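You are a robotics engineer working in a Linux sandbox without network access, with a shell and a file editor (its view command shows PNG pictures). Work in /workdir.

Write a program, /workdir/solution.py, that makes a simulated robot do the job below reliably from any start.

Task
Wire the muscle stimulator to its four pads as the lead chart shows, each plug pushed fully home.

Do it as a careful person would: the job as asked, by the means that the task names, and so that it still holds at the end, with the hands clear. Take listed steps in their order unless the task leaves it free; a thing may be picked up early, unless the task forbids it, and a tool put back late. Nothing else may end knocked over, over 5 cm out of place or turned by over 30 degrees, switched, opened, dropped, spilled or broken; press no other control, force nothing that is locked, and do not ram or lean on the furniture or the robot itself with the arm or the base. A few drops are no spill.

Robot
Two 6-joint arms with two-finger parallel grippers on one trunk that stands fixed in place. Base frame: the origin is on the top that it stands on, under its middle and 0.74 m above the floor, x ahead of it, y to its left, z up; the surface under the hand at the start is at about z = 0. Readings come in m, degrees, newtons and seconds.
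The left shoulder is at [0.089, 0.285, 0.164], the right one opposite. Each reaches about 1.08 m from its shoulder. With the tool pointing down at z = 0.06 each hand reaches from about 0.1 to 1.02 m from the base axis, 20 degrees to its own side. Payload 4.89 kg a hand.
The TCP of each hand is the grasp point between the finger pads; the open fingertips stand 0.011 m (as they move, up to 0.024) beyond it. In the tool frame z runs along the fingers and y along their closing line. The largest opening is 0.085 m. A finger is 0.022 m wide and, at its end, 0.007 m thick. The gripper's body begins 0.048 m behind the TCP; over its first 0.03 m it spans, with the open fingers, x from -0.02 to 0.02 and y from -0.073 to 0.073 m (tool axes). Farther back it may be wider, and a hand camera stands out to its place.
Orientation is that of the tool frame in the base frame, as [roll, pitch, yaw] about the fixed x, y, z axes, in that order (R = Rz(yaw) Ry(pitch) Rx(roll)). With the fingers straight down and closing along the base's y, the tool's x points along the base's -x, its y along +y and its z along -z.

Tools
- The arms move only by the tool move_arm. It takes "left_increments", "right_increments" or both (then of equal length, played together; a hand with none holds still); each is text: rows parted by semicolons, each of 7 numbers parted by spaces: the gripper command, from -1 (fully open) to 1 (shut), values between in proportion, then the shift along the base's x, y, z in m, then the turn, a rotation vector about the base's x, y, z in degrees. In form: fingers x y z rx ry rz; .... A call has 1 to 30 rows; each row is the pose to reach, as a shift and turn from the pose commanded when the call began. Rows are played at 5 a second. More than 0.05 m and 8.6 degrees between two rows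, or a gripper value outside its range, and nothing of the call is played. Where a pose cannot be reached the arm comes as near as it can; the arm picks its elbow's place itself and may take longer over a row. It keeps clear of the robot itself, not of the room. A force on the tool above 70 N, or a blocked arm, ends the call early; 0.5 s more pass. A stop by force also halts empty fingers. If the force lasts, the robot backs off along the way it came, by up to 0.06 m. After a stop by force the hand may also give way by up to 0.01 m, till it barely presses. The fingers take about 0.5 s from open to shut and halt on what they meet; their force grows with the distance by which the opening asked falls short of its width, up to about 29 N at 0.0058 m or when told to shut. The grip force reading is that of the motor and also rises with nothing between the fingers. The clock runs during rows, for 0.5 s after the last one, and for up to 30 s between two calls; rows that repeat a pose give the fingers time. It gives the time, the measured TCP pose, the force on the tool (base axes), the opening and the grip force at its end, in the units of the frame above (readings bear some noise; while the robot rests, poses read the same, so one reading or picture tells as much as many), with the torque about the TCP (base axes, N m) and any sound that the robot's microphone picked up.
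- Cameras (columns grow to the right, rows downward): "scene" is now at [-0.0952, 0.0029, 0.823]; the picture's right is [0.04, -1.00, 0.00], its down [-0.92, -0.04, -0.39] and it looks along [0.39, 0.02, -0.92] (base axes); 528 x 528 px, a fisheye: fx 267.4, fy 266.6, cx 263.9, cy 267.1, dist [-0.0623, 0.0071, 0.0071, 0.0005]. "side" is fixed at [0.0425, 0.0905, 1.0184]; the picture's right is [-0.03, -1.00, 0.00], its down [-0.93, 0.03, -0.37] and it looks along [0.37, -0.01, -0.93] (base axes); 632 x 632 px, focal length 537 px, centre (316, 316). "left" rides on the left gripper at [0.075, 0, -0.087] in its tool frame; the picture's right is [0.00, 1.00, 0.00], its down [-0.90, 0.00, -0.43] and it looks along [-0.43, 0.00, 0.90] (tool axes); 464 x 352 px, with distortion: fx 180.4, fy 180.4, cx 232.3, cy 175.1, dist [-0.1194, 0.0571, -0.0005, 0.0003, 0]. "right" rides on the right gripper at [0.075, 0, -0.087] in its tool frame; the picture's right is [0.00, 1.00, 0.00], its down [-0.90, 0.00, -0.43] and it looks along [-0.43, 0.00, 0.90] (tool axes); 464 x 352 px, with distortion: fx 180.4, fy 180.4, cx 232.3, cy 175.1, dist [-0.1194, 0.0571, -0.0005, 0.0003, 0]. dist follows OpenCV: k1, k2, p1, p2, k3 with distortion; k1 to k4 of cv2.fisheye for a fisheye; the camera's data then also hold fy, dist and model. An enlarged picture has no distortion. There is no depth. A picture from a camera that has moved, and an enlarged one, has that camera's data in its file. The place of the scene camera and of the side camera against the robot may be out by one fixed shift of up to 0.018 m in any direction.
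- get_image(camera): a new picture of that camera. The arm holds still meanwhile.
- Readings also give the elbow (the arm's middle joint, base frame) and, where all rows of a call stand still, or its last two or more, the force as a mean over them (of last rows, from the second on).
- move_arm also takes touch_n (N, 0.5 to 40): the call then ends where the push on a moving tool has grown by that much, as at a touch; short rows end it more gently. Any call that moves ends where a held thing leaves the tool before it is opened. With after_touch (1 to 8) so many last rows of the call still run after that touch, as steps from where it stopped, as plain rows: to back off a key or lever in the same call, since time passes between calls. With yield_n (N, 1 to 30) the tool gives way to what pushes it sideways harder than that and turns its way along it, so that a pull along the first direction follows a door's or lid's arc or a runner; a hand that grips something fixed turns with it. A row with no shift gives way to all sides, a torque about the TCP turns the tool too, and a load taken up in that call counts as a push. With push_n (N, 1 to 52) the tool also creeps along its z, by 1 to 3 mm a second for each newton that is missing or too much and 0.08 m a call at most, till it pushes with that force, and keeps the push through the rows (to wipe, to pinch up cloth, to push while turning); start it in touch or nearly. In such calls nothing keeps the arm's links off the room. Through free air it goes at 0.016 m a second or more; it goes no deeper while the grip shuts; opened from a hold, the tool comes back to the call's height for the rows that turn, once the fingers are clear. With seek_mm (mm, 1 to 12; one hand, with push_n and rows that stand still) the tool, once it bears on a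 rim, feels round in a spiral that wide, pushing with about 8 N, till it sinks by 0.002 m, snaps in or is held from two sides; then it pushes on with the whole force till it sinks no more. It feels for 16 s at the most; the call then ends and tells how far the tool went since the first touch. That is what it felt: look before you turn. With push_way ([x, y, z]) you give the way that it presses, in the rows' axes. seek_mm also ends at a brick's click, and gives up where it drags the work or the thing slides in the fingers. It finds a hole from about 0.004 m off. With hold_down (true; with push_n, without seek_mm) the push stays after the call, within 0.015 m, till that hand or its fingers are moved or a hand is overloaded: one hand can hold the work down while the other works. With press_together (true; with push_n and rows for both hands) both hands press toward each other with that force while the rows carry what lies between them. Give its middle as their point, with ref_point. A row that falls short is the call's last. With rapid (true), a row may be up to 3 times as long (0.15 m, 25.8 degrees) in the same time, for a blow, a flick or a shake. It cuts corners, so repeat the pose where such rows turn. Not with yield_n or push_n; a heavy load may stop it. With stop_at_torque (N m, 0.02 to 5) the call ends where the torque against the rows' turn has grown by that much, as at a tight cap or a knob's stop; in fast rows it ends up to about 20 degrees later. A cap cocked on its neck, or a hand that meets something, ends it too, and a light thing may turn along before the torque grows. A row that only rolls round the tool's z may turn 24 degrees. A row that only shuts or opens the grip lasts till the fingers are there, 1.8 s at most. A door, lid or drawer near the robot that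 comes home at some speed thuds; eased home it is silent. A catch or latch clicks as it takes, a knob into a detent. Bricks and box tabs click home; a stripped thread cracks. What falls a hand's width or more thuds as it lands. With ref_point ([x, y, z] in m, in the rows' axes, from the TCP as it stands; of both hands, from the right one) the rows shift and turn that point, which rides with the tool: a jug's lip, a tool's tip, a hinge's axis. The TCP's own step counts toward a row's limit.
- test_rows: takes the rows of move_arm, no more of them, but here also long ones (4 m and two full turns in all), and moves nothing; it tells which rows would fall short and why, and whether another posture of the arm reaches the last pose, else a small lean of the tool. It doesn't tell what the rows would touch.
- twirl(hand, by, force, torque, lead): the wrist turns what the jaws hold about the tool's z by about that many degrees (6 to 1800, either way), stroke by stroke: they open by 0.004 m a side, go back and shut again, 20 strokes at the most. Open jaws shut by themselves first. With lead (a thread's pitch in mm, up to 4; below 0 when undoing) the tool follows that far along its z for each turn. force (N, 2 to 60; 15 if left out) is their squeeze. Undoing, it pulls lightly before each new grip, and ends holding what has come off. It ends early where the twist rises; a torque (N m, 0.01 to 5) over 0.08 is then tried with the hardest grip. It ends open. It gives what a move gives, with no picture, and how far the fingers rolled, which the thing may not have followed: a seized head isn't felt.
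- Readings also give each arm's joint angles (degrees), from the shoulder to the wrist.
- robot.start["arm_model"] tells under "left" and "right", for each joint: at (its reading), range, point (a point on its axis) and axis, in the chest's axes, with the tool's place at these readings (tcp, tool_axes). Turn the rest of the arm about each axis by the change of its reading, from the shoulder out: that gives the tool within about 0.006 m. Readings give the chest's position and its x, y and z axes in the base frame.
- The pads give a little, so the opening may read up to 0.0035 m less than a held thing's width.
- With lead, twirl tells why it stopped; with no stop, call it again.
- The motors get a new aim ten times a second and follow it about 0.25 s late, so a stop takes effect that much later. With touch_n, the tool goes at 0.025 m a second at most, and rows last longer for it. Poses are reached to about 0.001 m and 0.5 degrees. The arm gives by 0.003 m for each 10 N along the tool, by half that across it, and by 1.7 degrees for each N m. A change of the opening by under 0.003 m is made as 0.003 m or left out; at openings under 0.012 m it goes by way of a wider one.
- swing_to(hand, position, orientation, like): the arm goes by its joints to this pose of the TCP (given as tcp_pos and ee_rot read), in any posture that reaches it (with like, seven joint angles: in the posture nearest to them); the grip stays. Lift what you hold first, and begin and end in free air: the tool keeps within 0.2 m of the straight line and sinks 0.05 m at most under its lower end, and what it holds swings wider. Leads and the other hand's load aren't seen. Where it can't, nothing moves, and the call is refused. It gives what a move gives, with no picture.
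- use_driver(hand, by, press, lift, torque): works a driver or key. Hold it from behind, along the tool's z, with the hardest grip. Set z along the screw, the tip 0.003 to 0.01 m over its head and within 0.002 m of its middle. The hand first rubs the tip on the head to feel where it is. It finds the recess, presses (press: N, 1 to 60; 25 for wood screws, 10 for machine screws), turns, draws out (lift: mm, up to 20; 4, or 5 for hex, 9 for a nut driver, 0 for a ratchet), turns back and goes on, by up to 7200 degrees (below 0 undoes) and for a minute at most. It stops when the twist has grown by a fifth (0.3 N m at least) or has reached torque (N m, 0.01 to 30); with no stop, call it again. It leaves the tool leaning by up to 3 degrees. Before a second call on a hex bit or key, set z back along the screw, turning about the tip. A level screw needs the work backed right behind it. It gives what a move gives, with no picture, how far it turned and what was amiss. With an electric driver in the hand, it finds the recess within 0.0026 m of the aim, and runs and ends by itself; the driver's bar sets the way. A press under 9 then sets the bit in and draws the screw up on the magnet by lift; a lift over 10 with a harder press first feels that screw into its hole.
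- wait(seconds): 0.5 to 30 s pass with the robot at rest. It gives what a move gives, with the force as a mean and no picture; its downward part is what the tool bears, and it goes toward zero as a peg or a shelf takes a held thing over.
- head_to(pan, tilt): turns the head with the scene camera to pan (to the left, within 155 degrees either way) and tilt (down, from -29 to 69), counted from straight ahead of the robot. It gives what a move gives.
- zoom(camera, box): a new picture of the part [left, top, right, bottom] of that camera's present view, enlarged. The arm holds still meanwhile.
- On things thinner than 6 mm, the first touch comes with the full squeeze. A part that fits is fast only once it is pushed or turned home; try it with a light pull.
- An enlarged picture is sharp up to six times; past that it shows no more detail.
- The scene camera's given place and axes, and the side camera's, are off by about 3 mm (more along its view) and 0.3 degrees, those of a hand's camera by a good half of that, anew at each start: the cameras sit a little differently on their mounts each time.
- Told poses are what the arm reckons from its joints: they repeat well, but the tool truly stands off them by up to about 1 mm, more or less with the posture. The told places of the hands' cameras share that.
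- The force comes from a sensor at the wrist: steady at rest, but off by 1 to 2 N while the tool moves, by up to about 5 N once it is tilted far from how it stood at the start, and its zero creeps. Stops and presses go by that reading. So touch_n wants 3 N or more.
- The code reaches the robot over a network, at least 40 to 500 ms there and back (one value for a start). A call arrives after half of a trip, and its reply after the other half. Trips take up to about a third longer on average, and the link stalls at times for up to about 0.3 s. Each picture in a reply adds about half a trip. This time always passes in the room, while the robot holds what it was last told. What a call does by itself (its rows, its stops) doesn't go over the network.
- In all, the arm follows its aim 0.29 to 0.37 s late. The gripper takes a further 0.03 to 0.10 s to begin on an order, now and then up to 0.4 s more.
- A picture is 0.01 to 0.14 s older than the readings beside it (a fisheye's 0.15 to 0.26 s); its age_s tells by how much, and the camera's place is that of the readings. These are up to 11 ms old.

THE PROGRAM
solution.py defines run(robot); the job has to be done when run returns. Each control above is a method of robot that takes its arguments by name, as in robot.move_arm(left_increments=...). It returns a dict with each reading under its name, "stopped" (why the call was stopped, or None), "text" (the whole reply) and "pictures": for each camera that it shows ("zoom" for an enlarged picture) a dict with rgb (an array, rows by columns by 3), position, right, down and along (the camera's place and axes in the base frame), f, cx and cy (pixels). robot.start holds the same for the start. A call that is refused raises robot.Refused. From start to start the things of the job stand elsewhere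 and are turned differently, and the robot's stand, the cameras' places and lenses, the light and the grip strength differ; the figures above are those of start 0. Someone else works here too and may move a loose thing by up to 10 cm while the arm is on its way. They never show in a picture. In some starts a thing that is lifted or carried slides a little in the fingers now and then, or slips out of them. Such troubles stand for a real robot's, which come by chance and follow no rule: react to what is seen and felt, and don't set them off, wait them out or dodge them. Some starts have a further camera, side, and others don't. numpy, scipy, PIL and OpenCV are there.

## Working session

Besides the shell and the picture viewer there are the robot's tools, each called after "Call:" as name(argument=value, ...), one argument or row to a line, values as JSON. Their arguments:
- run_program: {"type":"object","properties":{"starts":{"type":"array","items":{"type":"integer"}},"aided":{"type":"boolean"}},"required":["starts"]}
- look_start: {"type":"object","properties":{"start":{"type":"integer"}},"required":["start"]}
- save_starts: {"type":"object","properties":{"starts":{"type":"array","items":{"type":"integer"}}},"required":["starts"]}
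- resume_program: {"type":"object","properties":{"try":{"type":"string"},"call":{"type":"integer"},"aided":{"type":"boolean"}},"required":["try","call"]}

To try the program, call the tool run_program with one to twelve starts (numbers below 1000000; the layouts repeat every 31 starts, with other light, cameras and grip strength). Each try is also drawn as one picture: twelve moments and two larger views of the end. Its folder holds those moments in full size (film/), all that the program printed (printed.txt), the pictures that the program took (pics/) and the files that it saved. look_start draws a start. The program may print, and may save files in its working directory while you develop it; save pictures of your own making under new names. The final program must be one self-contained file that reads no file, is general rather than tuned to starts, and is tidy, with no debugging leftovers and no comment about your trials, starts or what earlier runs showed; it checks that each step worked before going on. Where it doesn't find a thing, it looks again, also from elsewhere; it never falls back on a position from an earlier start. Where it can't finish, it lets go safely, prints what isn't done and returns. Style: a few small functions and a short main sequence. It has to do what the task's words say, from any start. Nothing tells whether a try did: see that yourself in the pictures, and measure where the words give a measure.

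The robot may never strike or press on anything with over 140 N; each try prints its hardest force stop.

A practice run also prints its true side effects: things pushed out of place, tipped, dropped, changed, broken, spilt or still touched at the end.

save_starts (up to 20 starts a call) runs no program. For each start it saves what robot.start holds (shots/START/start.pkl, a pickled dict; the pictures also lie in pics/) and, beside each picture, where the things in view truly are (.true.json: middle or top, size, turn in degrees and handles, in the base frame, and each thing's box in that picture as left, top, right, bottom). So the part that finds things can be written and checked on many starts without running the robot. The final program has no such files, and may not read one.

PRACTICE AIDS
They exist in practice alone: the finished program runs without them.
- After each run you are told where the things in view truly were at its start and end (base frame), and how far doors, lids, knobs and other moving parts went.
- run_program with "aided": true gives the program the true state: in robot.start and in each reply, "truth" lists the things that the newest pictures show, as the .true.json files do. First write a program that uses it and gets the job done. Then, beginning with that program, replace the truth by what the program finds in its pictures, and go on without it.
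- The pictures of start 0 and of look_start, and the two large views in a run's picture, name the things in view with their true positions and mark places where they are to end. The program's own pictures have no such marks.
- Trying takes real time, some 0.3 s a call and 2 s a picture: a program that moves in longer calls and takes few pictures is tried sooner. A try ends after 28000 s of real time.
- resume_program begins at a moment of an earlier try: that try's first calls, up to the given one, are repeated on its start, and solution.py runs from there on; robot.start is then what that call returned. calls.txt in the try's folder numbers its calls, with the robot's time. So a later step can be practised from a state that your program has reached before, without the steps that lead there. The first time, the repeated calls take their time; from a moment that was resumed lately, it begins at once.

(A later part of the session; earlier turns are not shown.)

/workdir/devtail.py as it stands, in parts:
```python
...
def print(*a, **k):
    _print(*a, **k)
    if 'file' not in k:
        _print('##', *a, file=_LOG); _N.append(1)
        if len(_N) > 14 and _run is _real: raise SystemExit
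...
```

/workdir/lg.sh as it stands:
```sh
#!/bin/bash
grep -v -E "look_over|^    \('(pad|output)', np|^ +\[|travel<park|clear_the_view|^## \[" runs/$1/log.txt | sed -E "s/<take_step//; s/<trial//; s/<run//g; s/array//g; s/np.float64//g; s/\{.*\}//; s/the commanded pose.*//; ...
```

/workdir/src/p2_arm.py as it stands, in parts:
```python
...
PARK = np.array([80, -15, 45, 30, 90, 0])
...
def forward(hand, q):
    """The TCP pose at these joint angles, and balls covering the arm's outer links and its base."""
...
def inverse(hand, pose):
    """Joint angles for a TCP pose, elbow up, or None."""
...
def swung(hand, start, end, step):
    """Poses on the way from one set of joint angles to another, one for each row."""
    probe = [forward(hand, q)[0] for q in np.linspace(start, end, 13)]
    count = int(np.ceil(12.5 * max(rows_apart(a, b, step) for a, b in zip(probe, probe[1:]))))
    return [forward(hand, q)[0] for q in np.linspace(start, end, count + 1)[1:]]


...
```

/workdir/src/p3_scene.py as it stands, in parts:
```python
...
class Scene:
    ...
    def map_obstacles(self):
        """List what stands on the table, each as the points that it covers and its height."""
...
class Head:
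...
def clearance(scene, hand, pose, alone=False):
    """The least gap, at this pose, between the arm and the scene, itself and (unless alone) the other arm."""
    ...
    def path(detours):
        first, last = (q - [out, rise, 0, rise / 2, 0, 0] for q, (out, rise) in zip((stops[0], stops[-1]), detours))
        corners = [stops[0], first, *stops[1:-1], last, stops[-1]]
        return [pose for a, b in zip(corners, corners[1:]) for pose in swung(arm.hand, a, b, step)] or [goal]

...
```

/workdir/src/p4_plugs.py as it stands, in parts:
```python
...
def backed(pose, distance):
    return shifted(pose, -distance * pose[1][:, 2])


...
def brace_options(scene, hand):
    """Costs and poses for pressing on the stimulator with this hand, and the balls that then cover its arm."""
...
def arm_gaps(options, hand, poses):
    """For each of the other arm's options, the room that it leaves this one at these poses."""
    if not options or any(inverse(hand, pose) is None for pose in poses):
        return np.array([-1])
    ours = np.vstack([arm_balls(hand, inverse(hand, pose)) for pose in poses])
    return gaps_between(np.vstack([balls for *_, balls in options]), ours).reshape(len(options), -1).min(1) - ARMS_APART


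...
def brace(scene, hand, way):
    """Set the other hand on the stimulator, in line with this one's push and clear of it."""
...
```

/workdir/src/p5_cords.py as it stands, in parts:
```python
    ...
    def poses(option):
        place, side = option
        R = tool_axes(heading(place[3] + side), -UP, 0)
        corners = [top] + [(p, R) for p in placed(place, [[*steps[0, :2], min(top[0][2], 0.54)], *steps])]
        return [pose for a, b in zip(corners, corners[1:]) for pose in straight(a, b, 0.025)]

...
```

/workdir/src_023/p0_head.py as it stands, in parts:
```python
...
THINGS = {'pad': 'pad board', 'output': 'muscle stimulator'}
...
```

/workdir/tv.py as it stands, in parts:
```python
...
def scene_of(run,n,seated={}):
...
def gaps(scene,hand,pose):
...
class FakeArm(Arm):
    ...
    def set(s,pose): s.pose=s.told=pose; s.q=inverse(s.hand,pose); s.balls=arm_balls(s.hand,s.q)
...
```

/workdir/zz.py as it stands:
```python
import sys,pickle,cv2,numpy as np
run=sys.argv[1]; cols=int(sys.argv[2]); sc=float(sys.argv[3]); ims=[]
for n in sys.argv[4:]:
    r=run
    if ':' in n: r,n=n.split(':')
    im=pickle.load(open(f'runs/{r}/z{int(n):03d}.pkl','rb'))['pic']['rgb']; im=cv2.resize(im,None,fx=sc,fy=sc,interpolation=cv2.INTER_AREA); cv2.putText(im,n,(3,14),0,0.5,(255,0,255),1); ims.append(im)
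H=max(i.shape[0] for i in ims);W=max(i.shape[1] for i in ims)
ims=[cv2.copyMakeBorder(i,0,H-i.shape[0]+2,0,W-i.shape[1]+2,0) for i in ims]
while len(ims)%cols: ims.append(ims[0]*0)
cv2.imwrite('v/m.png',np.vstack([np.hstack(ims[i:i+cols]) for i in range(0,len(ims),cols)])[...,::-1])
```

```bash
cd /workdir && ./lg.sh 028_start6 170 | awk '/slide_back/{p=1} p' | head -150
```

```text
    ('work', 'green', ['pad', 'output'], 'slide_back', ([ 0.292,  0.49 ,  0.   , -3.   ]), ((0.03300000000000003),))
25 t50 travel<slide_back l [0.3726 0.3335 0.4026] [165, -17, -127] F [1.5, 0.6, 1.3] w 0.0 27.1   
26 t55 travel<slide_back l [0.1733 0.5941 0.1187] [135, -6, 4] F [3.7, 2.1, 3.1] w 0.0 27.1   
27 t57 travel<slide_back l [0.1923 0.5583 0.0811] [130, -3, 1] F [3.8, 2.4, 4.4] w 0.0 27.5   
28 t60 slide_back l [0.1952 0.5125 0.043 ] [130, -3, 1] F [4.6, 2.8, 4.0] w 0.0 27.0   
29 t64 slide_back l [0.2258 0.511  0.0429] [130, -3, 1] F [3.1, 2.6, 3.4] w 0.0 26.9   row 12 (left hand): TOUCH; the 
30 t67 slide_back l [0.2574 0.5094 0.0461] [130, -3, 0] F [-7.6, 3.0, 4.7] w 0.0 26.7   
31 t69 grip<let_go<withdraw l [0.2571 0.5095 0.0461] [130, -3, 0] F [3.2, 2.5, 4.4] w 0.026 0.1   
32 t70 let_go<withdraw l [0.2585 0.5401 0.1318] [130, -3, 1] F [4.0, 2.5, 3.4] w 0.026 0.2   
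    ('pinch', 'left', ([0.408 , 0.6685, 0.    , 0.    ]), (0, 0), ([0.1871, 0.6589]), None)
    ('landing', (([  0.32,   0.08,   0.  , -15.  ]), -90), (0.22113389990648505))
    ('work', 'green', ['pad', 'output'], 'move_lead', ([0.408 , 0.6685, 0.    , 0.    ]), '')
38 t90 travel<pinch<move_lead l [0.3996 0.1921 0.46  ] [-178, 1, -133] F [0.4, 0.8, 0.1] w 0.02 0.0   
39 t95 travel<pinch<move_lead l [0.3973 0.6547 0.1733] [-176, -3, 0] F [1.0, 0.1, -0.4] w 0.02 0.1   
40 t96 travel<pinch<move_lead l [0.4077 0.6679 0.1135] [180, 0, 0] F [0.1, 0.0, 0.4] w 0.02 0.1   
41 z017 look<sight<pinch left real 85
42 t98 come_down<pinch<move_lead l [0.4088 0.6711 0.0438] [-180, 0, -9] F [0.7, 0.0, 0.3] w 0.02 0.1   
43 t101 come_down<pinch<move_lead l [0.409  0.6711 0.0239] [-180, 0, -9] F [1.0, 0.2, 1.5] w 0.02 0.1   row 6 (left hand): TOUCH; the c
44 t102 grip<take<pinch l [0.409  0.6711 0.0243] [-180, 0, -9] F [1.2, 0.1, 2.4] w 0.0028 36.2   
45 t103 pinch<move_lead l [0.4091 0.6709 0.0283] [-180, 0, -9] F [0.7, -0.5, -1.0] w 0.0024 36.9   
46 t110 move_lead l [0.4086 0.6706 0.1754] [-180, 0, -9] F [1.0, 0.5, -0.1] w 0.0013 36.8   
47 t118 move_lead l [0.4088 0.6706 0.3465] [-180, 0, -9] F [1.2, 0.7, -0.2] w 0.0 36.7   
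48 t124 move_lead l [0.4093 0.6716 0.4888] [-180, 0, -9] F [0.8, 0.8, -0.4] w 0.0 37.1   
49 t130 move_lead l [0.3379 0.2026 0.4893] [-180, 0, -83] F [0.0, 0.7, -0.3] w 0.0 33.8   
50 t132 move_lead l [0.3204 0.0803 0.4456] [180, 0, -105] F [0.5, 0.0, 0.1] w 0.0 29.9  ['heard: thud, thud'] row 7 (left hand): the held thing left the tool; 
## green lead: the left arm did not get there: stopped in row 7 (left hand): the held thing left the tool; 
51 t133 grip<let_go<withdraw l [0.3203 0.0802 0.4453] [180, 0, -105] F [0.5, -0.1, 0.1] w 0.026 0.0   
52 t135 let_go<withdraw l [0.32   0.0804 0.546 ] [180, 0, -105] F [-1.0, 0.5, 0.1] w 0.026 0.0   
    ('work', 'red', ['pad', 'output'], 'plug_in', ([  0.1065,   0.1285,   0.    , 150.    ]), ('left', 48))
58 t150 travel<pick_plug<plug_in l [0.1776 0.0873 0.0845] [180, -48, 150] F [-0.2, -0.6, 1.1] w 0.026 0.1   
59 z021 look<sight<pick_plug left real 150
60 t152 come_down<pick_plug<plug_in l [0.1243 0.113  0.0427] [-180, -48, 147] F [0.3, -0.1, 2.1] w 0.026 0.0   
61 t154 come_down<pick_plug<plug_in l [0.1161 0.118  0.024 ] [-180, -48, 147] F [0.4, -0.3, 1.4] w 0.026 0.1   
62 z022 look<pick_plug<plug_in left real 152
    ('plug', 1.0, ([-2.5261,  0.2228,  0.7929,  0.8555,  0.7317, -0.0536]))
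    ('hold', ([-0.0043,  0.    ,  0.0209]), ([0.6939, 0.    , 0.7201]))
63 t156 grip<take<pick_plug l [0.1163 0.1179 0.0242] [-180, -48, 147] F [0.2, 0.1, 1.6] w 0.012 37.0   
64 t158 pick_plug<plug_in l [0.1165 0.1181 0.1047] [-180, -48, 147] F [0.4, -0.1, 0.9] w 0.012 37.0   
65 z023 look<check_hold<pick_plug left real 159
    ('plug', 0.69, ([ 0.3556, -0.0577, -0.0198,  0.0045,  0.2646, -0.0616]))
66 t164 travel<carry<plug_in l [0.2324 0.208  0.1742] [147, 31, -93] F [-0.4, -1.1, 0.5] w 0.012 36.3   
67 t166 travel<carry<plug_in l [0.2586 0.2424 0.1987] [-180, 44, -45] F [-0.4, -1.0, 0.3] w 0.012 37.1   
68 z024 look<carry<plug_in left real 174
    ('flat', (0.96), ([ 0.2459,  0.2545,  0.001 ,  2.7683,  0.0336, -0.1459]))
69 t168 take_aim<plug_in l [0.2177 0.2834 0.1097] [-180, 44, -45] F [-0.4, -0.5, 1.1] w 0.012 36.6   
70 z025 look<take_aim<plug_in left real 179
    ('flat', (0.9), ([ 0.2455,  0.2539,  0.0012,  2.7052,  0.1176, -0.1832]))
71 z026 look<check_hold<plug_in left real 180
    ('plug', 0.71, ([0.9757, 0.0512, 0.2239, 0.023 , 0.0056, 0.0358]))
72 t170 plug_in l [0.2178 0.2844 0.0824] [180, 44, -45] F [-0.4, -0.7, 0.2] w 0.012 37.0   
73 t172 find_hole<plug_in l [0.2181 0.2842 0.0731] [180, 44, -45] F [-0.5, -0.2, 0.7] w 0.012 36.9   
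74 t175 find_hole<plug_in l [0.2178 0.2842 0.0658] [180, 44, -45] F [-1.7, -0.5, 1.4] w 0.012 36.6   row 10 (left hand): TOUCH; the 
    ('peck', (0, 0), 4.8, (([-0.0034, -0.0008,  0.0219]), ([0.6939, 0.    , 0.7201])))
75 t177 push_home<plug_in l [0.2181 0.284  0.0601] [180, 44, -45] F [-1.2, 0.4, 2.5] w 0.012 36.9   row 8 (left hand): TOUCH; the c
    ('pushed', 10.4, ([-3.5526,  0.0332,  0.3103]))
76 t179 grip<push_home<plug_in l [0.218  0.284  0.0601] [-180, 44, -45] F [0.0, -0.7, 0.9] w 0.0168 0.1   
77 t180 grip<push_home<plug_in l [0.218  0.2839 0.0603] [-180, 44, -45] F [-0.2, -0.7, 1.9] w 0.0116 36.7   
78 t183 push_home<plug_in l [0.2185 0.2837 0.055 ] [-180, 44, -45] F [-0.3, 0.4, 2.3] w 0.0116 37.2  ['heard: snap'] row 8 (left hand): TOUCH; the c
    ('pushed', 15.5, ([ 1.512 , -0.1697, -0.1356]))
79 t184 grip<let_go<push_home l [0.2185 0.2838 0.0549] [180, 44, -45] F [-0.6, -0.3, 0.9] w 0.0256 0.0   
80 t186 let_go<push_home<plug_in l [0.2374 0.2634 0.1441] [180, 44, -45] F [-0.5, -0.3, 0.3] w 0.0256 0.0   
86 z030 look<check_seats<survey scene real 213
    ('flat', (0.91), ([ 0.2448,  0.2556, -0.0015,  2.5906, -0.3174, -0.2089]))
    ('seat', 'red', 0.8, -1.0, 0.8)
    ('work', 'red', ['output'], 'plug_in', ([  0.072 ,   0.1015,   0.    , 210.    ]), ('left', 7))
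87 t203 travel<pick_plug<plug_in l [0.0887 0.1111 0.1143] [-180, -8, -150] F [0.9, 1.0, 1.0] w 0.0256 0.0   
88 z031 look<sight<pick_plug left real 220
89 t205 come_down<pick_plug<plug_in l [0.0807 0.1031 0.0472] [-180, -7, -153] F [0.5, 0.2, 1.2] w 0.0256 0.0   
90 t207 come_down<pick_plug<plug_in l [0.08   0.1021 0.025 ] [-180, -7, -153] F [0.3, 0.5, 0.7] w 0.0256 0.0   
91 z032 look<pick_plug<plug_in left real 224
    ('plug', 1.0, ([ 0.0746,  0.1913,  1.1483,  0.654 ,  0.3507, -0.0062]))
    ('hold', ([0.0066, 0.    , 0.0188]), ([0.9932, 0.    , 0.1168]))
92 t209 grip<take<pick_plug l [0.0801 0.1022 0.0258] [-180, -7, -153] F [0.7, 0.8, 3.8] w 0.012 37.0   
93 t211 pick_plug<plug_in l [0.0797 0.1028 0.1052] [-180, -7, -153] F [0.4, 1.2, -0.1] w 0.012 36.9   
94 z033 look<check_hold<pick_plug left real 231
    ('plug', 0.71, ([ 0.4856,  0.0254, -0.3634, -0.0351,  0.0838, -0.0981]))
## red lead: the left arm has no clear way there
95 t214 put_back<withdraw l [0.0798 0.1028 0.1349] [-180, -7, -153] F [-0.2, 0.6, 0.0] w 0.012 36.8   
96 t216 travel<put_back<withdraw l [0.0804 0.102  0.0649] [-180, -7, -153] F [0.4, 1.0, 0.7] w 0.012 36.3   
97 t218 put_back<withdraw l [0.08   0.1022 0.0277] [-180, -7, -153] F [1.0, 0.3, 1.1] w 0.012 36.9   
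98 t220 grip<let_go<withdraw l [0.08   0.1023 0.0277] [-180, -7, -153] F [1.1, 0.6, 1.0] w 0.0256 0.1   
99 t221 let_go<withdraw l [0.0838 0.1048 0.1272] [-180, -7, -153] F [0.0, 0.8, 0.1] w 0.0256 0.1   
104 z037 look<check_seats<survey scene real 260
    ('flat', (0.92), ([ 0.2448,  0.2556, -0.0015,  2.5828, -0.3507, -0.2179]))
    ('seat', 'red', 0.8, -1.0, 0.8)
    ('work', 'red', ['output'], 'plug_in', ([  0.0735,   0.0985,   0.    , 210.    ]), ('left', 7))
105 t234 travel<pick_plug<plug_in l [0.0903 0.1076 0.1143] [180, -7, -150] F [0.7, 0.9, 0.8] w 0.0256 0.0   
106 z038 look<sight<pick_plug left real 266
107 t236 come_down<pick_plug<plug_in l [0.082  0.1013 0.0475] [180, -7, -153] F [0.8, 0.2, 1.6] w 0.0256 0.0   
108 t238 come_down<pick_plug<plug_in l [0.0812 0.1005 0.0253] [-180, -7, -153] F [0.8, 0.9, 0.8] w 0.0256 0.1   
109 z039 look<pick_plug<plug_in left real 271
    ('plug', 1.0, ([ 0.5082,  0.3287,  0.7748,  0.8944,  1.0901, -0.0088]))
    ('hold', ([ 0.0068, -0.    ,  0.0195]), ([0.992 , 0.    , 0.1262]))
110 t240 grip<take<pick_plug l [0.0812 0.1004 0.0257] [-180, -7, -153] F [1.0, 0.7, 2.7] w 0.012 36.9   
111 t242 pick_plug<plug_in l [0.0807 0.101  0.1053] [-180, -7, -153] F [0.4, 0.6, -0.5] w 0.012 36.8   
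112 z040 look<check_hold<pick_plug left real 278
    ('plug', 0.74, ([-0.0301,  0.036 , -0.1849, -0.0069,  0.1184, -0.0243]))
113 t247 travel<carry<plug_in l [0.3406 0.4269 0.1867] [175, -8, -44] F [0.8, 0.4, 0.5] w 0.0116 36.8   
114 t250 travel<carry<plug_in l [0.2906 0.5726 0.1936] [170, -7, -5] F [1.8, 0.0, 0.7] w 0.012 36.4   
115 z041 look<carry<plug_in left real 294
    ('flat', (0.98), ([ 0.3259,  0.4901,  0.0017, -4.3721, -0.0468, -0.017 ]))
116 t252 take_aim<plug_in l [0.264  0.5617 0.1243] [170, -7, -3] F [1.5, 1.2, 1.3] w 0.012 36.7   
117 z042 look<take_aim<plug_in left real 298
    ('flat', (0.98), ([ 0.3259,  0.4897,  0.0015, -4.3387, -0.0054, -0.1622]))
118 z043 look<check_hold<plug_in left real 300
    ('plug', 0.76, ([ 0.924 ,  0.0324, -0.0453,  0.0008, -0.3164, -0.0239]))
119 t255 plug_in l [0.2261 0.5655 0.0557] [170, -7, -3] F [1.3, 1.3, 0.7] w 0.012 36.6   
120 t256 find_hole<plug_in l [0.2362 0.5654 0.0556] [170, -7, -3] F [0.1, 0.7, 1.0] w 0.0116 36.8   
121 t259 find_hole<plug_in l [0.2444 0.5648 0.0556] [170, -7, -3] F [-2.2, -0.8, 1.1] w 0.0116 36.7   
    ('peck', (0, 0), 6.3, (([ 0.0077, -0.0003,  0.0196]), ([0.992 , 0.    , 0.1262])))
## red lead: there is no room to hold the stimulator
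122 t262 grip<let_go<withdraw l [0.2454 0.5648 0.0556] [170, -7, -3] F [0.4, 0.4, 0.7] w 0.0256 0.1   
123 t264 let_go<withdraw l [0.2404 0.5718 0.155 ] [170, -7, -3] F [1.5, 0.9, 0.6] w 0.0256 0.0   
129 z047 look<check_seats<survey scene real 346
    ('flat', (0.93), ([ 0.2448,  0.2556, -0.0015,  2.5855, -0.321 , -0.2141]))
    ('seat', 'red', 0.8, -1.0, 0.8)
130 z048 look<check_seats<survey scene real 348
    ('flat', (0.99), ([ 0.3243,  0.4871,  0.0001, -4.5606, -0.3335, -0.2038]))
    ('seat', 'red', 0.58, 6.8, 0.22)
    ('work', 'red', ['output'], 'push_again', ([0.2762, 0.5594, 0.036 ]), '')
131 t282 travel<carry<push_again l [0.3274 0.267  0.4523] [179, -7, -126] F [0.1, 0.2, 0.4] w 0.0256 0.1   
132 t287 travel<carry<push_again l [0.2896 0.575  0.1935] [170, -7, -5] F [0.7, 0.5, 1.5] w 0.0256 0.0   
133 z049 look<carry<push_again left real 358
    ('flat', (1.0), ([ 0.326 ,  0.4904,  0.0012, -4.3813,  0.0049, -0.0217]))
134 t289 take_aim<push_again l [0.2628 0.5641 0.1229] [170, -7, -3] F [1.6, 0.8, 0.9] w 0.0256 0.1   
135 z050 look<take_aim<push_again left real 360
    ('flat', (1.0), ([ 0.3256,  0.4898,  0.0016, -4.3612,  0.0181, -0.1809]))
136 t291 push_again l [0.2407 0.5724 0.0948] [170, -7, -3] F [0.9, -0.1, 0.7] w 0.0256 0.0   
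137 t294 push_again l [0.2453 0.5652 0.0555] [170, -7, -3] F [0.8, 0.8, 1.4] w 0.0256 0.0   
138 t295 grip<push_again l [0.2452 0.5648 0.0555] [170, -7, -3] F [-0.1, -1.6, 1.5] w 0.012 36.8   
## red lead: there is no room to hold the stimulator
139 t298 grip<let_go<withdraw l [0.2452 0.5652 0.0556] [170, -7, -3] F [0.7, 0.4, 1.3] w 0.0256 0.1   
140 t300 let_go<withdraw l [0.241  0.5715 0.1553] [170, -7, -3] F [1.4, 1.5, 0.2] w 0.0256 0.1   
146 z054 look<check_seats<survey scene real 387
    ('flat', (0.92), ([ 0.2448,  0.2556, -0.0015,  2.5907, -0.3117, -0.1956]))
    ('seat', 'red', 0.8, -1.0, 0.8)
147 z055 look<check_seats<survey scene real 389
    ('flat', (0.99), ([ 0.3242,  0.487 ,  0.0002, -4.5725, -0.3554, -0.1603]))
    ('seat', 'red', 0.63, 6.8, 0.22)
    ('pinch', 'right', ([  0.408 ,  -0.0395,   0.    , 140.    ]), (0, 0), ([ 0.1573, -0.0378]), None)
    ('landing', (([0.18, 0.04, 0.  , 0.  ]), -90), 0.25)
    ('work', 'blue', ['pad', 'output'], 'move_lead', ([  0.408 ,  -0.0395,   0.    , 140.    ]), '')
148 t320 travel<pinch<move_lead r [0.3762 0.0079 0.1946] [-180, 0, 157] F [-0.5, -0.8, 1.3] w 0.02 0.1   
149 t321 travel<pinch<move_lead r [ 0.4085 -0.0394  0.1133] [180, 0, 140] F [-0.6, -0.6, 0.5] w 0.02 0.0   
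150 z056 look<sight<pinch right real 402
151 t323 come_down<pinch<move_lead r [ 0.4096 -0.0399  0.0447] [180, 0, 146] F [-0.9, -0.8, 1.1] w 0.02 0.1   
152 t326 come_down<pinch<move_lead r [ 0.4097 -0.0401  0.0241] [180, 0, 146] F [-0.1, -0.5, 2.0] w 0.02 0.0   row 6 (right hand): TOUCH; the 
153 t327 grip<take<pinch r [ 0.4096 -0.0401  0.0244] [180, 0, 146] F [-1.3, -0.3, 1.8] w 0.0028 37.2   
154 t328 pinch<move_lead r [ 0.4095 -0.0402  0.0285] [180, 0, 146] F [-0.6, -0.9, 0.3] w 0.0028 36.1   
155 t336 move_lead r [ 0.4095 -0.0406  0.204 ] [180, 0, 146] F [-0.2, -0.7, 0.2] w 0.0024 36.8   
```

```bash
cd /workdir && python - <<'E'
import re,glob
for f in sorted(glob.glob('runs/02[1-8]_*/log.txt')):
    cur=None
    for l in open(f):
        if 'grip<take<pinch' in l:
            if cur: print(cur)
            m=re.search(r' ([lr]) \[(.*?)\] (\[.*?\]).* w (\S+) (\S+)',l); cur=f"{f[5:-8]} {m[1]} z{m[2].split()[2]} {m[3]} w {m[4]}:"
        elif cur and re.search(r't\d+ (pinch<)?move_lead',l):
            m=re.search(r' ([lr]) \[(.*?)\].* w (\S+)',l)
            if m[1]==cur.split()[1]: cur+=f" {float(m[3])*1e3:.1f}"+('LOST' if 'left the tool' in l else '')
    if cur: print(cur)
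E
```

```text
022_start11 l z0.0266 [-180, -20, 169] w 0.0024: 2.4 2.4
022_start11 l z0.0265 [-180, -20, 166] w 0.0024: 2.4 2.4
022_start14 r z0.0247 [-180, 0, 84] w 0.0027: 2.3 2.3 2.3
022_start17 r z0.0243 [-180, 0, 156] w 0.0059: 5.9 1.9 1.9
022_start17 r z0.0244 [180, 0, 156] w 0.0025: 2.5 2.5 2.5
022_start2 l z0.0239 [180, 0, 176] w 0.0028: 2.8 2.8
022_start2 l z0.0265 [-180, -20, 176] w 0.0024: 2.4 2.4
022_start2 r z0.0242 [180, 0, 40] w 0.0024: 2.4 2.4 2.4 2.4
022_start2 l z0.0265 [180, -20, -157] w 0.0024: 2.4 2.4
022_start6 l z0.0241 [180, 0, 172] w 0.0024: 2.4 2.4 2.4 2.4
023_start10 l z0.026 [180, -35, -177] w 0.002: 2.0 2.0
023_start10 l z0.0262 [180, -35, 163] w 0.0023: 2.3 2.3
023_start10 l z0.0265 [180, -20, 170] w 0.0023: 2.3 2.3 2.3 2.3
023_start11 l z0.0264 [-180, -20, 169] w 0.0028: 2.8 2.8
023_start11 l z0.027 [180, -20, 167] w 0.0032: 2.8 2.8
023_start14 l z0.0259 [180, 35, 126] w 0.0015: 1.5 1.5
023_start14 l z0.0244 [-180, 0, 90] w 0.0023: 2.3 2.3 2.3
023_start2 l z0.0262 [180, -20, 176] w 0.0024: 2.4 2.4
023_start2 r z0.0241 [-180, 0, 40] w 0.0032: 3.2 3.2 3.2
024_start10 l z0.0263 [-180, -35, -177] w 0.002: 2.0 2.0
024_start10 l z0.0266 [180, -20, -180] w 0.002: 2.0 2.0
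024_start10 l z0.0265 [180, -20, 156] w 0.002: 2.0 2.0
024_start11 l z0.0271 [180, -20, 170] w 0.0035: 2.8 2.8 2.8 2.4 2.8
024_start14 r z0.0248 [-180, 0, 90] w 0.0027: 2.3 2.3 2.3
024_start2 l z0.0263 [-180, -20, 173] w 0.0024: 2.8 2.8 2.8 2.8 2.8
027_start10 l z0.026 [180, -35, -177] w 0.0023: 2.3 2.3 2.3 2.3 2.3
027_start14 l z0.0268 [-180, -20, 167] w 0.0015:
027_start14 l z0.0265 [180, -20, 173] w 0.0019: 1.9 1.9
027_start14 l z0.0261 [-180, -35, -171] w 0.0019: 1.9 1.9 1.9 1.9 1.9
027_start19 l z0.0277 [-180, -20, 163] w 0.0031: 3.1 3.1
027_start19 l z0.0282 [180, -20, -170] w 0.0031: 2.7 2.7
027_start19 l z0.0271 [180, -20, 180] w 0.0117: 11.7 11.7 11.7 11.7 11.7
027_start19 r z0.0243 [180, 0, 54] w 0.0027: 2.7 2.7 2.7
027_start6 l z0.024 [180, 0, 170] w 0.0024:
027_start6 l z0.0241 [180, 0, 167] w 0.012: 11.6
027_start6 l z0.0261 [180, -35, -83] w 0.0024: 2.4 2.4
028_start1 l z0.027 [180, -20, 173] w 0.0029: 2.4 2.4 2.4 2.4 2.4 2.4 2.4 2.9
028_start1 l z0.0265 [-180, 35, -90] w 0.0032: 3.2 3.2 3.2 3.2 3.2 3.2 3.2
028_start1 r z0.0248 [-180, 0, 87] w 0.0029: 2.9 2.9 2.9 2.9 2.9 2.9
028_start1 l z0.0248 [-180, 0, 44] w 0.0029: 2.9 2.9 2.9 2.9 2.9 2.9 2.9
028_start14 l z0.0261 [180, 35, 126] w 0.0015: 1.5 1.5 1.5 1.5 1.1 1.1 1.1 1.1
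028_start14 r z0.0247 [-180, 0, 90] w 0.0027: 2.7 2.3 2.3 2.3 2.3 1.9 2.3 2.3
028_start14 r z0.0245 [-180, 0, 10] w 0.0118: 11.8 11.8 11.8 11.8 11.8
028_start14 r z0.0246 [-180, 0, 125] w 0.0015: 1.5 1.5 1.5 1.5 1.5
028_start14 l z0.0263 [180, -20, -24] w 0.0019: 1.9 1.9 1.9 1.9 1.9 1.5 1.5 1.5 1.5
028_start14 r z0.0244 [-180, 0, 84] w 0.0019: 1.9 1.9 1.9 1.9
028_start14 r z0.0243 [180, 0, 40] w 0.0:
028_start14 r z0.0242 [-180, 0, 104] w 0.0:
028_start14 r z0.0243 [180, 0, 41] w 0.0:
028_start14 r z0.0277 [180, 20, 40] w 0.0015: 1.5 1.5 1.5 1.5
028_start6 l z0.0243 [-180, 0, -9] w 0.0028: 2.4 1.3 0.0 0.0 0.0 0.0LOST
028_start6 r z0.0244 [180, 0, 146] w 0.0028: 2.8 2.4 2.4 2.4 2.4 2.0 2.0
028_start6 r z0.0241 [-180, 0, -120] w 0.002: 2.0 2.0 2.0 2.0 2.0
028_start6 r z0.0245 [-180, 0, 37] w 0.0028: 2.8 2.4 2.4 2.4
028_start6 l z0.0259 [180, 35, 60] w 0.0028: 2.8 2.8 2.8 2.8 2.8 2.8 2.8 2.8
028_start6 r z0.024 [180, 0, -143] w 0.0028: 2.8 2.8 2.8 2.8 2.8 2.4 2.4 2.4
028_start6 l z0.0239 [-180, 0, 17] w 0.0028: 2.4 2.0 0.4 0.4 0.0 0.0 0.0LOST
028_start6 l z0.0238 [-180, 0, -177] w 0.0028: 2.8 2.4 2.4 2.4 2.0 2.0
028_start6 r z0.024 [180, 0, 74] w 0.002: 2.0 2.0 2.0 2.0
028_start8 r z0.0246 [-180, 0, 160] w 0.0024: 2.4 2.4 2.4 2.4 2.4 2.4 2.4
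028_start8 r z0.0242 [180, 0, 157] w 0.0029: 2.9 2.9 2.9 2.9 2.9 2.9
028_start8 r z0.0247 [180, 0, 133] w 0.0029: 2.9 2.4 2.4 1.9 1.9 1.9 1.9
028_start8 l z0.0241 [180, 0, 170] w 0.0029: 2.9 2.9 2.4 2.4 2.4 1.9 1.9
028_start8 l z0.0262 [-180, 20, 10] w 0.0024: 2.4 2.4 2.4 2.4 2.4 2.4 2.4 2.4
028_start8 l z0.0262 [-180, -20, 87] w 0.0024: 2.4 2.4 2.4 2.4 1.9
```

```bash
cd /workdir && cat > /tmp/b.py <<'E'
import sys; sys.path.insert(0,'/workdir')
from tv1 import *
def rp(p,e): return np.array(p),Rotation.from_euler('xyz',e,degrees=True).as_matrix()
for run,n,seated,case,at in (('028_start6',34,{'red':['pad']},[0.3259,0.4897,0.0015,-4.34],rp([0.2444,0.5648,0.0556],[170,-7,-3])),('028_start14',199,{'red':['pad'],'blue':THINGS,'green':THINGS,'yellow':THINGS},[0.3477,0.4378,0.002,6.4],rp([0.2526,0.5031,0.0542],[155,5,4]))):
    sc,pics=scene_of(run,n,seated); sc.poses['output']=np.array(case); sc.map_obstacles(); sc.arms['left'].set(at)
    B=brace_options(sc,'right'); g=arm_gaps(B,'left',[at]); print(run,len(B),sc.arms['left'].q, 'elbow',forward('left',sc.arms['left'].q)[1][14:17,:3]*100)
    for (c,pose,balls),gg in sorted(zip(B,g),key=lambda x:-x[1])[:8]:
        q=inverse('right',pose); path=swung('right',PARK,inverse('right',backed(pose,0.06)),0.045) if inverse('right',backed(pose,0.06)) is not None else []
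        print(round(c*1e4),pose[0]*100,pose[1][:,2],pose[1][:,0],q.round(),round(gg*1e3),gaps(sc,'right',backed(pose,0.06)),[round(clearance(sc,'right',p)*1e3) for p in path[::2]])
    t0=time.time()
    try: brace(sc,'left',X); print('ok')
    except Trouble as t: print(t)
    print(time.time()-t0)
t0=time.time()
for _ in range(100): clearance(sc,'left',at)
print((time.time()-t0)*10,'ms')
E
python /tmp/b.py
```

```text
028_start6 18 [-83.1 -30.7 154.9 114.7  82.4  92.6] elbow [[ 3.4 20.5 53. ]
 [10.7 19.6 53. ]
 [18.  18.7 53. ]]
68 [34.5 39.1 10.4] [ 0.   0.9 -0.4] [ 0.  -0.4 -0.9] [ 52.  55.  86. 204.  55. -16.] 10 ([49, 48, 97, 207, 52, -18], [559, 73, 14, 50, 59, 53, 98, 389, 230, 106, 38, 99]) [66, 43, 5, 38, -25, -96, -104, -106, -126, -118, -111, -66, -38, -23, -8, 11, 16]
68 [34.5 39.1 10.4] [ 0.   0.9 -0.4] [0.  0.4 0.9] [ 52.  55.  86. 204.  55. 164.] 10 ([49, 48, 97, 207, 52, 162], [559, 94, 14, 50, 97, 97, 98, 389, 230, 106, 38, 99]) [73, 33, 11, 7, -21, -82, -102, -109, -110, -118, -111, -66, -33, -17, 3, 12, 16]
35 [35.7 54.9 11.5] [ 0.   0.6 -0.8] [ 0.  -0.8 -0.6] [ 62.  69.  28. 129.  74. -24.] -18 ([60, 60, 40, 131, 74, -25], [384, 153, 21, 67, 171, 175, 184, 623, 332, 150, -3, 33]) [63, 45, 4, 45, -23, -88, -72, -110, -81, -112, -88, -40, -21, -5]
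35 [35.7 54.9 11.5] [ 0.   0.6 -0.8] [0.  0.8 0.6] [ 62.  69.  28. 129.  74. 156.] -18 ([60, 60, 40, 131, 74, 155], [369, 153, 21, 67, 201, 231, 208, 623, 332, 150, -3, 33]) [71, 33, 15, 3, -21, -86, -79, -74, -69, -112, -88, -40, -21, -5]
15 [34.8 40.8 11.8] [-0.1  0.2 -1. ] [-1.  -0.   0.1] [ 58.  54.  48. 108.  77.  59.] -22 ([57, 50, 45, 103, 77, 58], [474, 161, 37, 75, 147, 153, 172, 608, 332, 149, -2, 51]) [67, 35, 19, 39, -44, -102, -126, -84, -101, -65, -13]
35 [35.7 54.9 11.5] [ 0.   0.6 -0.8] [-1.  0.  0.] [ 62.  69.  28. 129.  74.  66.] -23 ([60, 60, 40, 131, 74, 65], [375, 153, 35, 60, 181, 199, 208, 623, 332, 150, -5, 33]) [67, 39, 6, 30, -18, -88, -87, -76, -69, -112, -88, -40, -21, -7]
35 [34.5 40.  11.5] [ 0.   0.6 -0.8] [-1.  0.  0.] [ 57.  45.  75. 151.  72.  62.] -30 ([55, 38, 80, 148, 71, 60], [524, 159, 48, 65, 129, 128, 149, 479, 321, 145, -21, 65]) [68, 40, 10, 34, -22, -87, -122, -126, -107, -122, -92, -65, -36]
55 [33.6 39.6 10.9] [ 0.4  0.7 -0.6] [ 0.2 -0.7 -0.7] [ 63.  49.  86. 190.  93. -28.] -31 ([63, 41, 95, 191, 93, -28], [540, 127, 74, 49, 109, 89, 72, 408, 268, 105, -16, 26]) [64, 47, 8, 40, -30, -91, -111, -106, -108, -124, -137, -110, -87, -50, -27]
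there is no room to hold the stimulator
1.625049114227295
028_start14 11 [-71.3 -21.3 150.  103.7  84.8 112.7] elbow [[ 1.1 27.4 56. ]
 [ 8.  25.  56. ]
 [15.  22.7 56. ]]
55 [37.1 34.9 10.9] [ 0.4  0.7 -0.6] [ 0.2 -0.7 -0.7] [ 58.  46.  93. 194.  89. -31.] 10 ([58, 38, 102, 195, 88, -31], [543, 128, 36, 46, 110, 91, 79, 43, 152, 82, 119, 63, 93, 373, 262, 105, 20, 54]) [64, 50, 11, 38, -8, -64, -100, -144, -134, -121, -104, -60, -35, -11, 4, 18]
55 [37.1 34.9 10.9] [ 0.4  0.7 -0.6] [-0.2  0.7  0.7] [ 58.  46.  93. 194.  89. 149.] 10 ([58, 38, 102, 195, 88, 149], [543, 140, 36, 46, 110, 110, 79, 104, 152, 91, 119, 65, 93, 373, 262, 105, 17, 54]) [71, 39, 16, 13, -7, -67, -117, -144, -134, -121, -104, -63, -52, -28, -11, 15]
35 [36.4 50.2 11.5] [ 0.   0.6 -0.8] [ 0.  -0.8 -0.6] [ 60.  60.  47. 138.  73. -26.] -12 ([58, 52, 55, 138, 72, -27], [388, 159, 9, 67, 170, 175, 178, 200, 113, 221, 124, 138, 143, 581, 329, 149, 12, 45]) [64, 43, 8, 49, -25, -98, -123, -124, -98, -102, -46, 0, 22]
35 [36.4 50.2 11.5] [ 0.   0.6 -0.8] [0.  0.8 0.6] [ 60.  60.  47. 138.  73. 154.] -12 ([58, 52, 55, 138, 72, 153], [373, 159, 9, 67, 207, 233, 203, 204, 113, 221, 124, 188, 147, 581, 329, 149, 12, 45]) [71, 35, 16, 5, -10, -74, -110, -127, -86, -111, -71, -13, 2, 9]
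55 [36.3 42.4 10.9] [ 0.4  0.7 -0.6] [ 0.2 -0.7 -0.7] [ 62.  52.  79. 186.  92. -29.] -16 ([62, 44, 89, 188, 92, -29], [469, 128, 43, 43, 110, 90, 76, 83, 99, 78, 82, 39, 83, 443, 274, 109, -38, 27]) [63, 49, 10, 36, -11, -70, -119, -155, -148, -142, -139, -88, -63, -44, -40, -40]
55 [36.3 42.4 10.9] [ 0.4  0.7 -0.6] [-0.2  0.7  0.7] [ 62.  52.  79. 186.  92. 151.] -16 ([62, 44, 89, 188, 92, 151], [469, 140, 43, 43, 135, 128, 100, 83, 99, 78, 82, 96, 83, 443, 274, 109, -38, 27]) [70, 38, 16, 9, -9, -67, -105, -155, -148, -142, -139, -88, -63, -44, -40, -40]
35 [36.4 50.2 11.5] [ 0.   0.6 -0.8] [-1.  0.  0.] [ 60.  60.  47. 138.  73.  64.] -20 ([58, 52, 55, 138, 72, 63], [379, 159, 28, 61, 184, 201, 203, 204, 112, 221, 120, 170, 137, 581, 329, 149, 7, 45]) [68, 36, 11, 32, -17, -82, -123, -123, -98, -102, -46, -12, 4]
15 [37.8 36.1 11.9] [ 0.1  0.2 -1. ] [-1.   0.  -0.1] [ 59.  46.  64. 125.  90.  59.] -21 ([59, 41, 64, 120, 90, 59], [478, 168, 31, 76, 146, 156, 173, 185, 157, 218, 138, 124, 127, 546, 336, 145, -4, 47]) [66, 42, 19, 43, -12, -85, -135, -113, -100, -74, -34, -6]
there is no room to hold the stimulator
1.7319254875183105
0.6102848052978516 ms
```

```bash
cd /workdir && python zz.py 028_start14 3 1 125 206 209 211 208 212
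```

```text
(no output)
```

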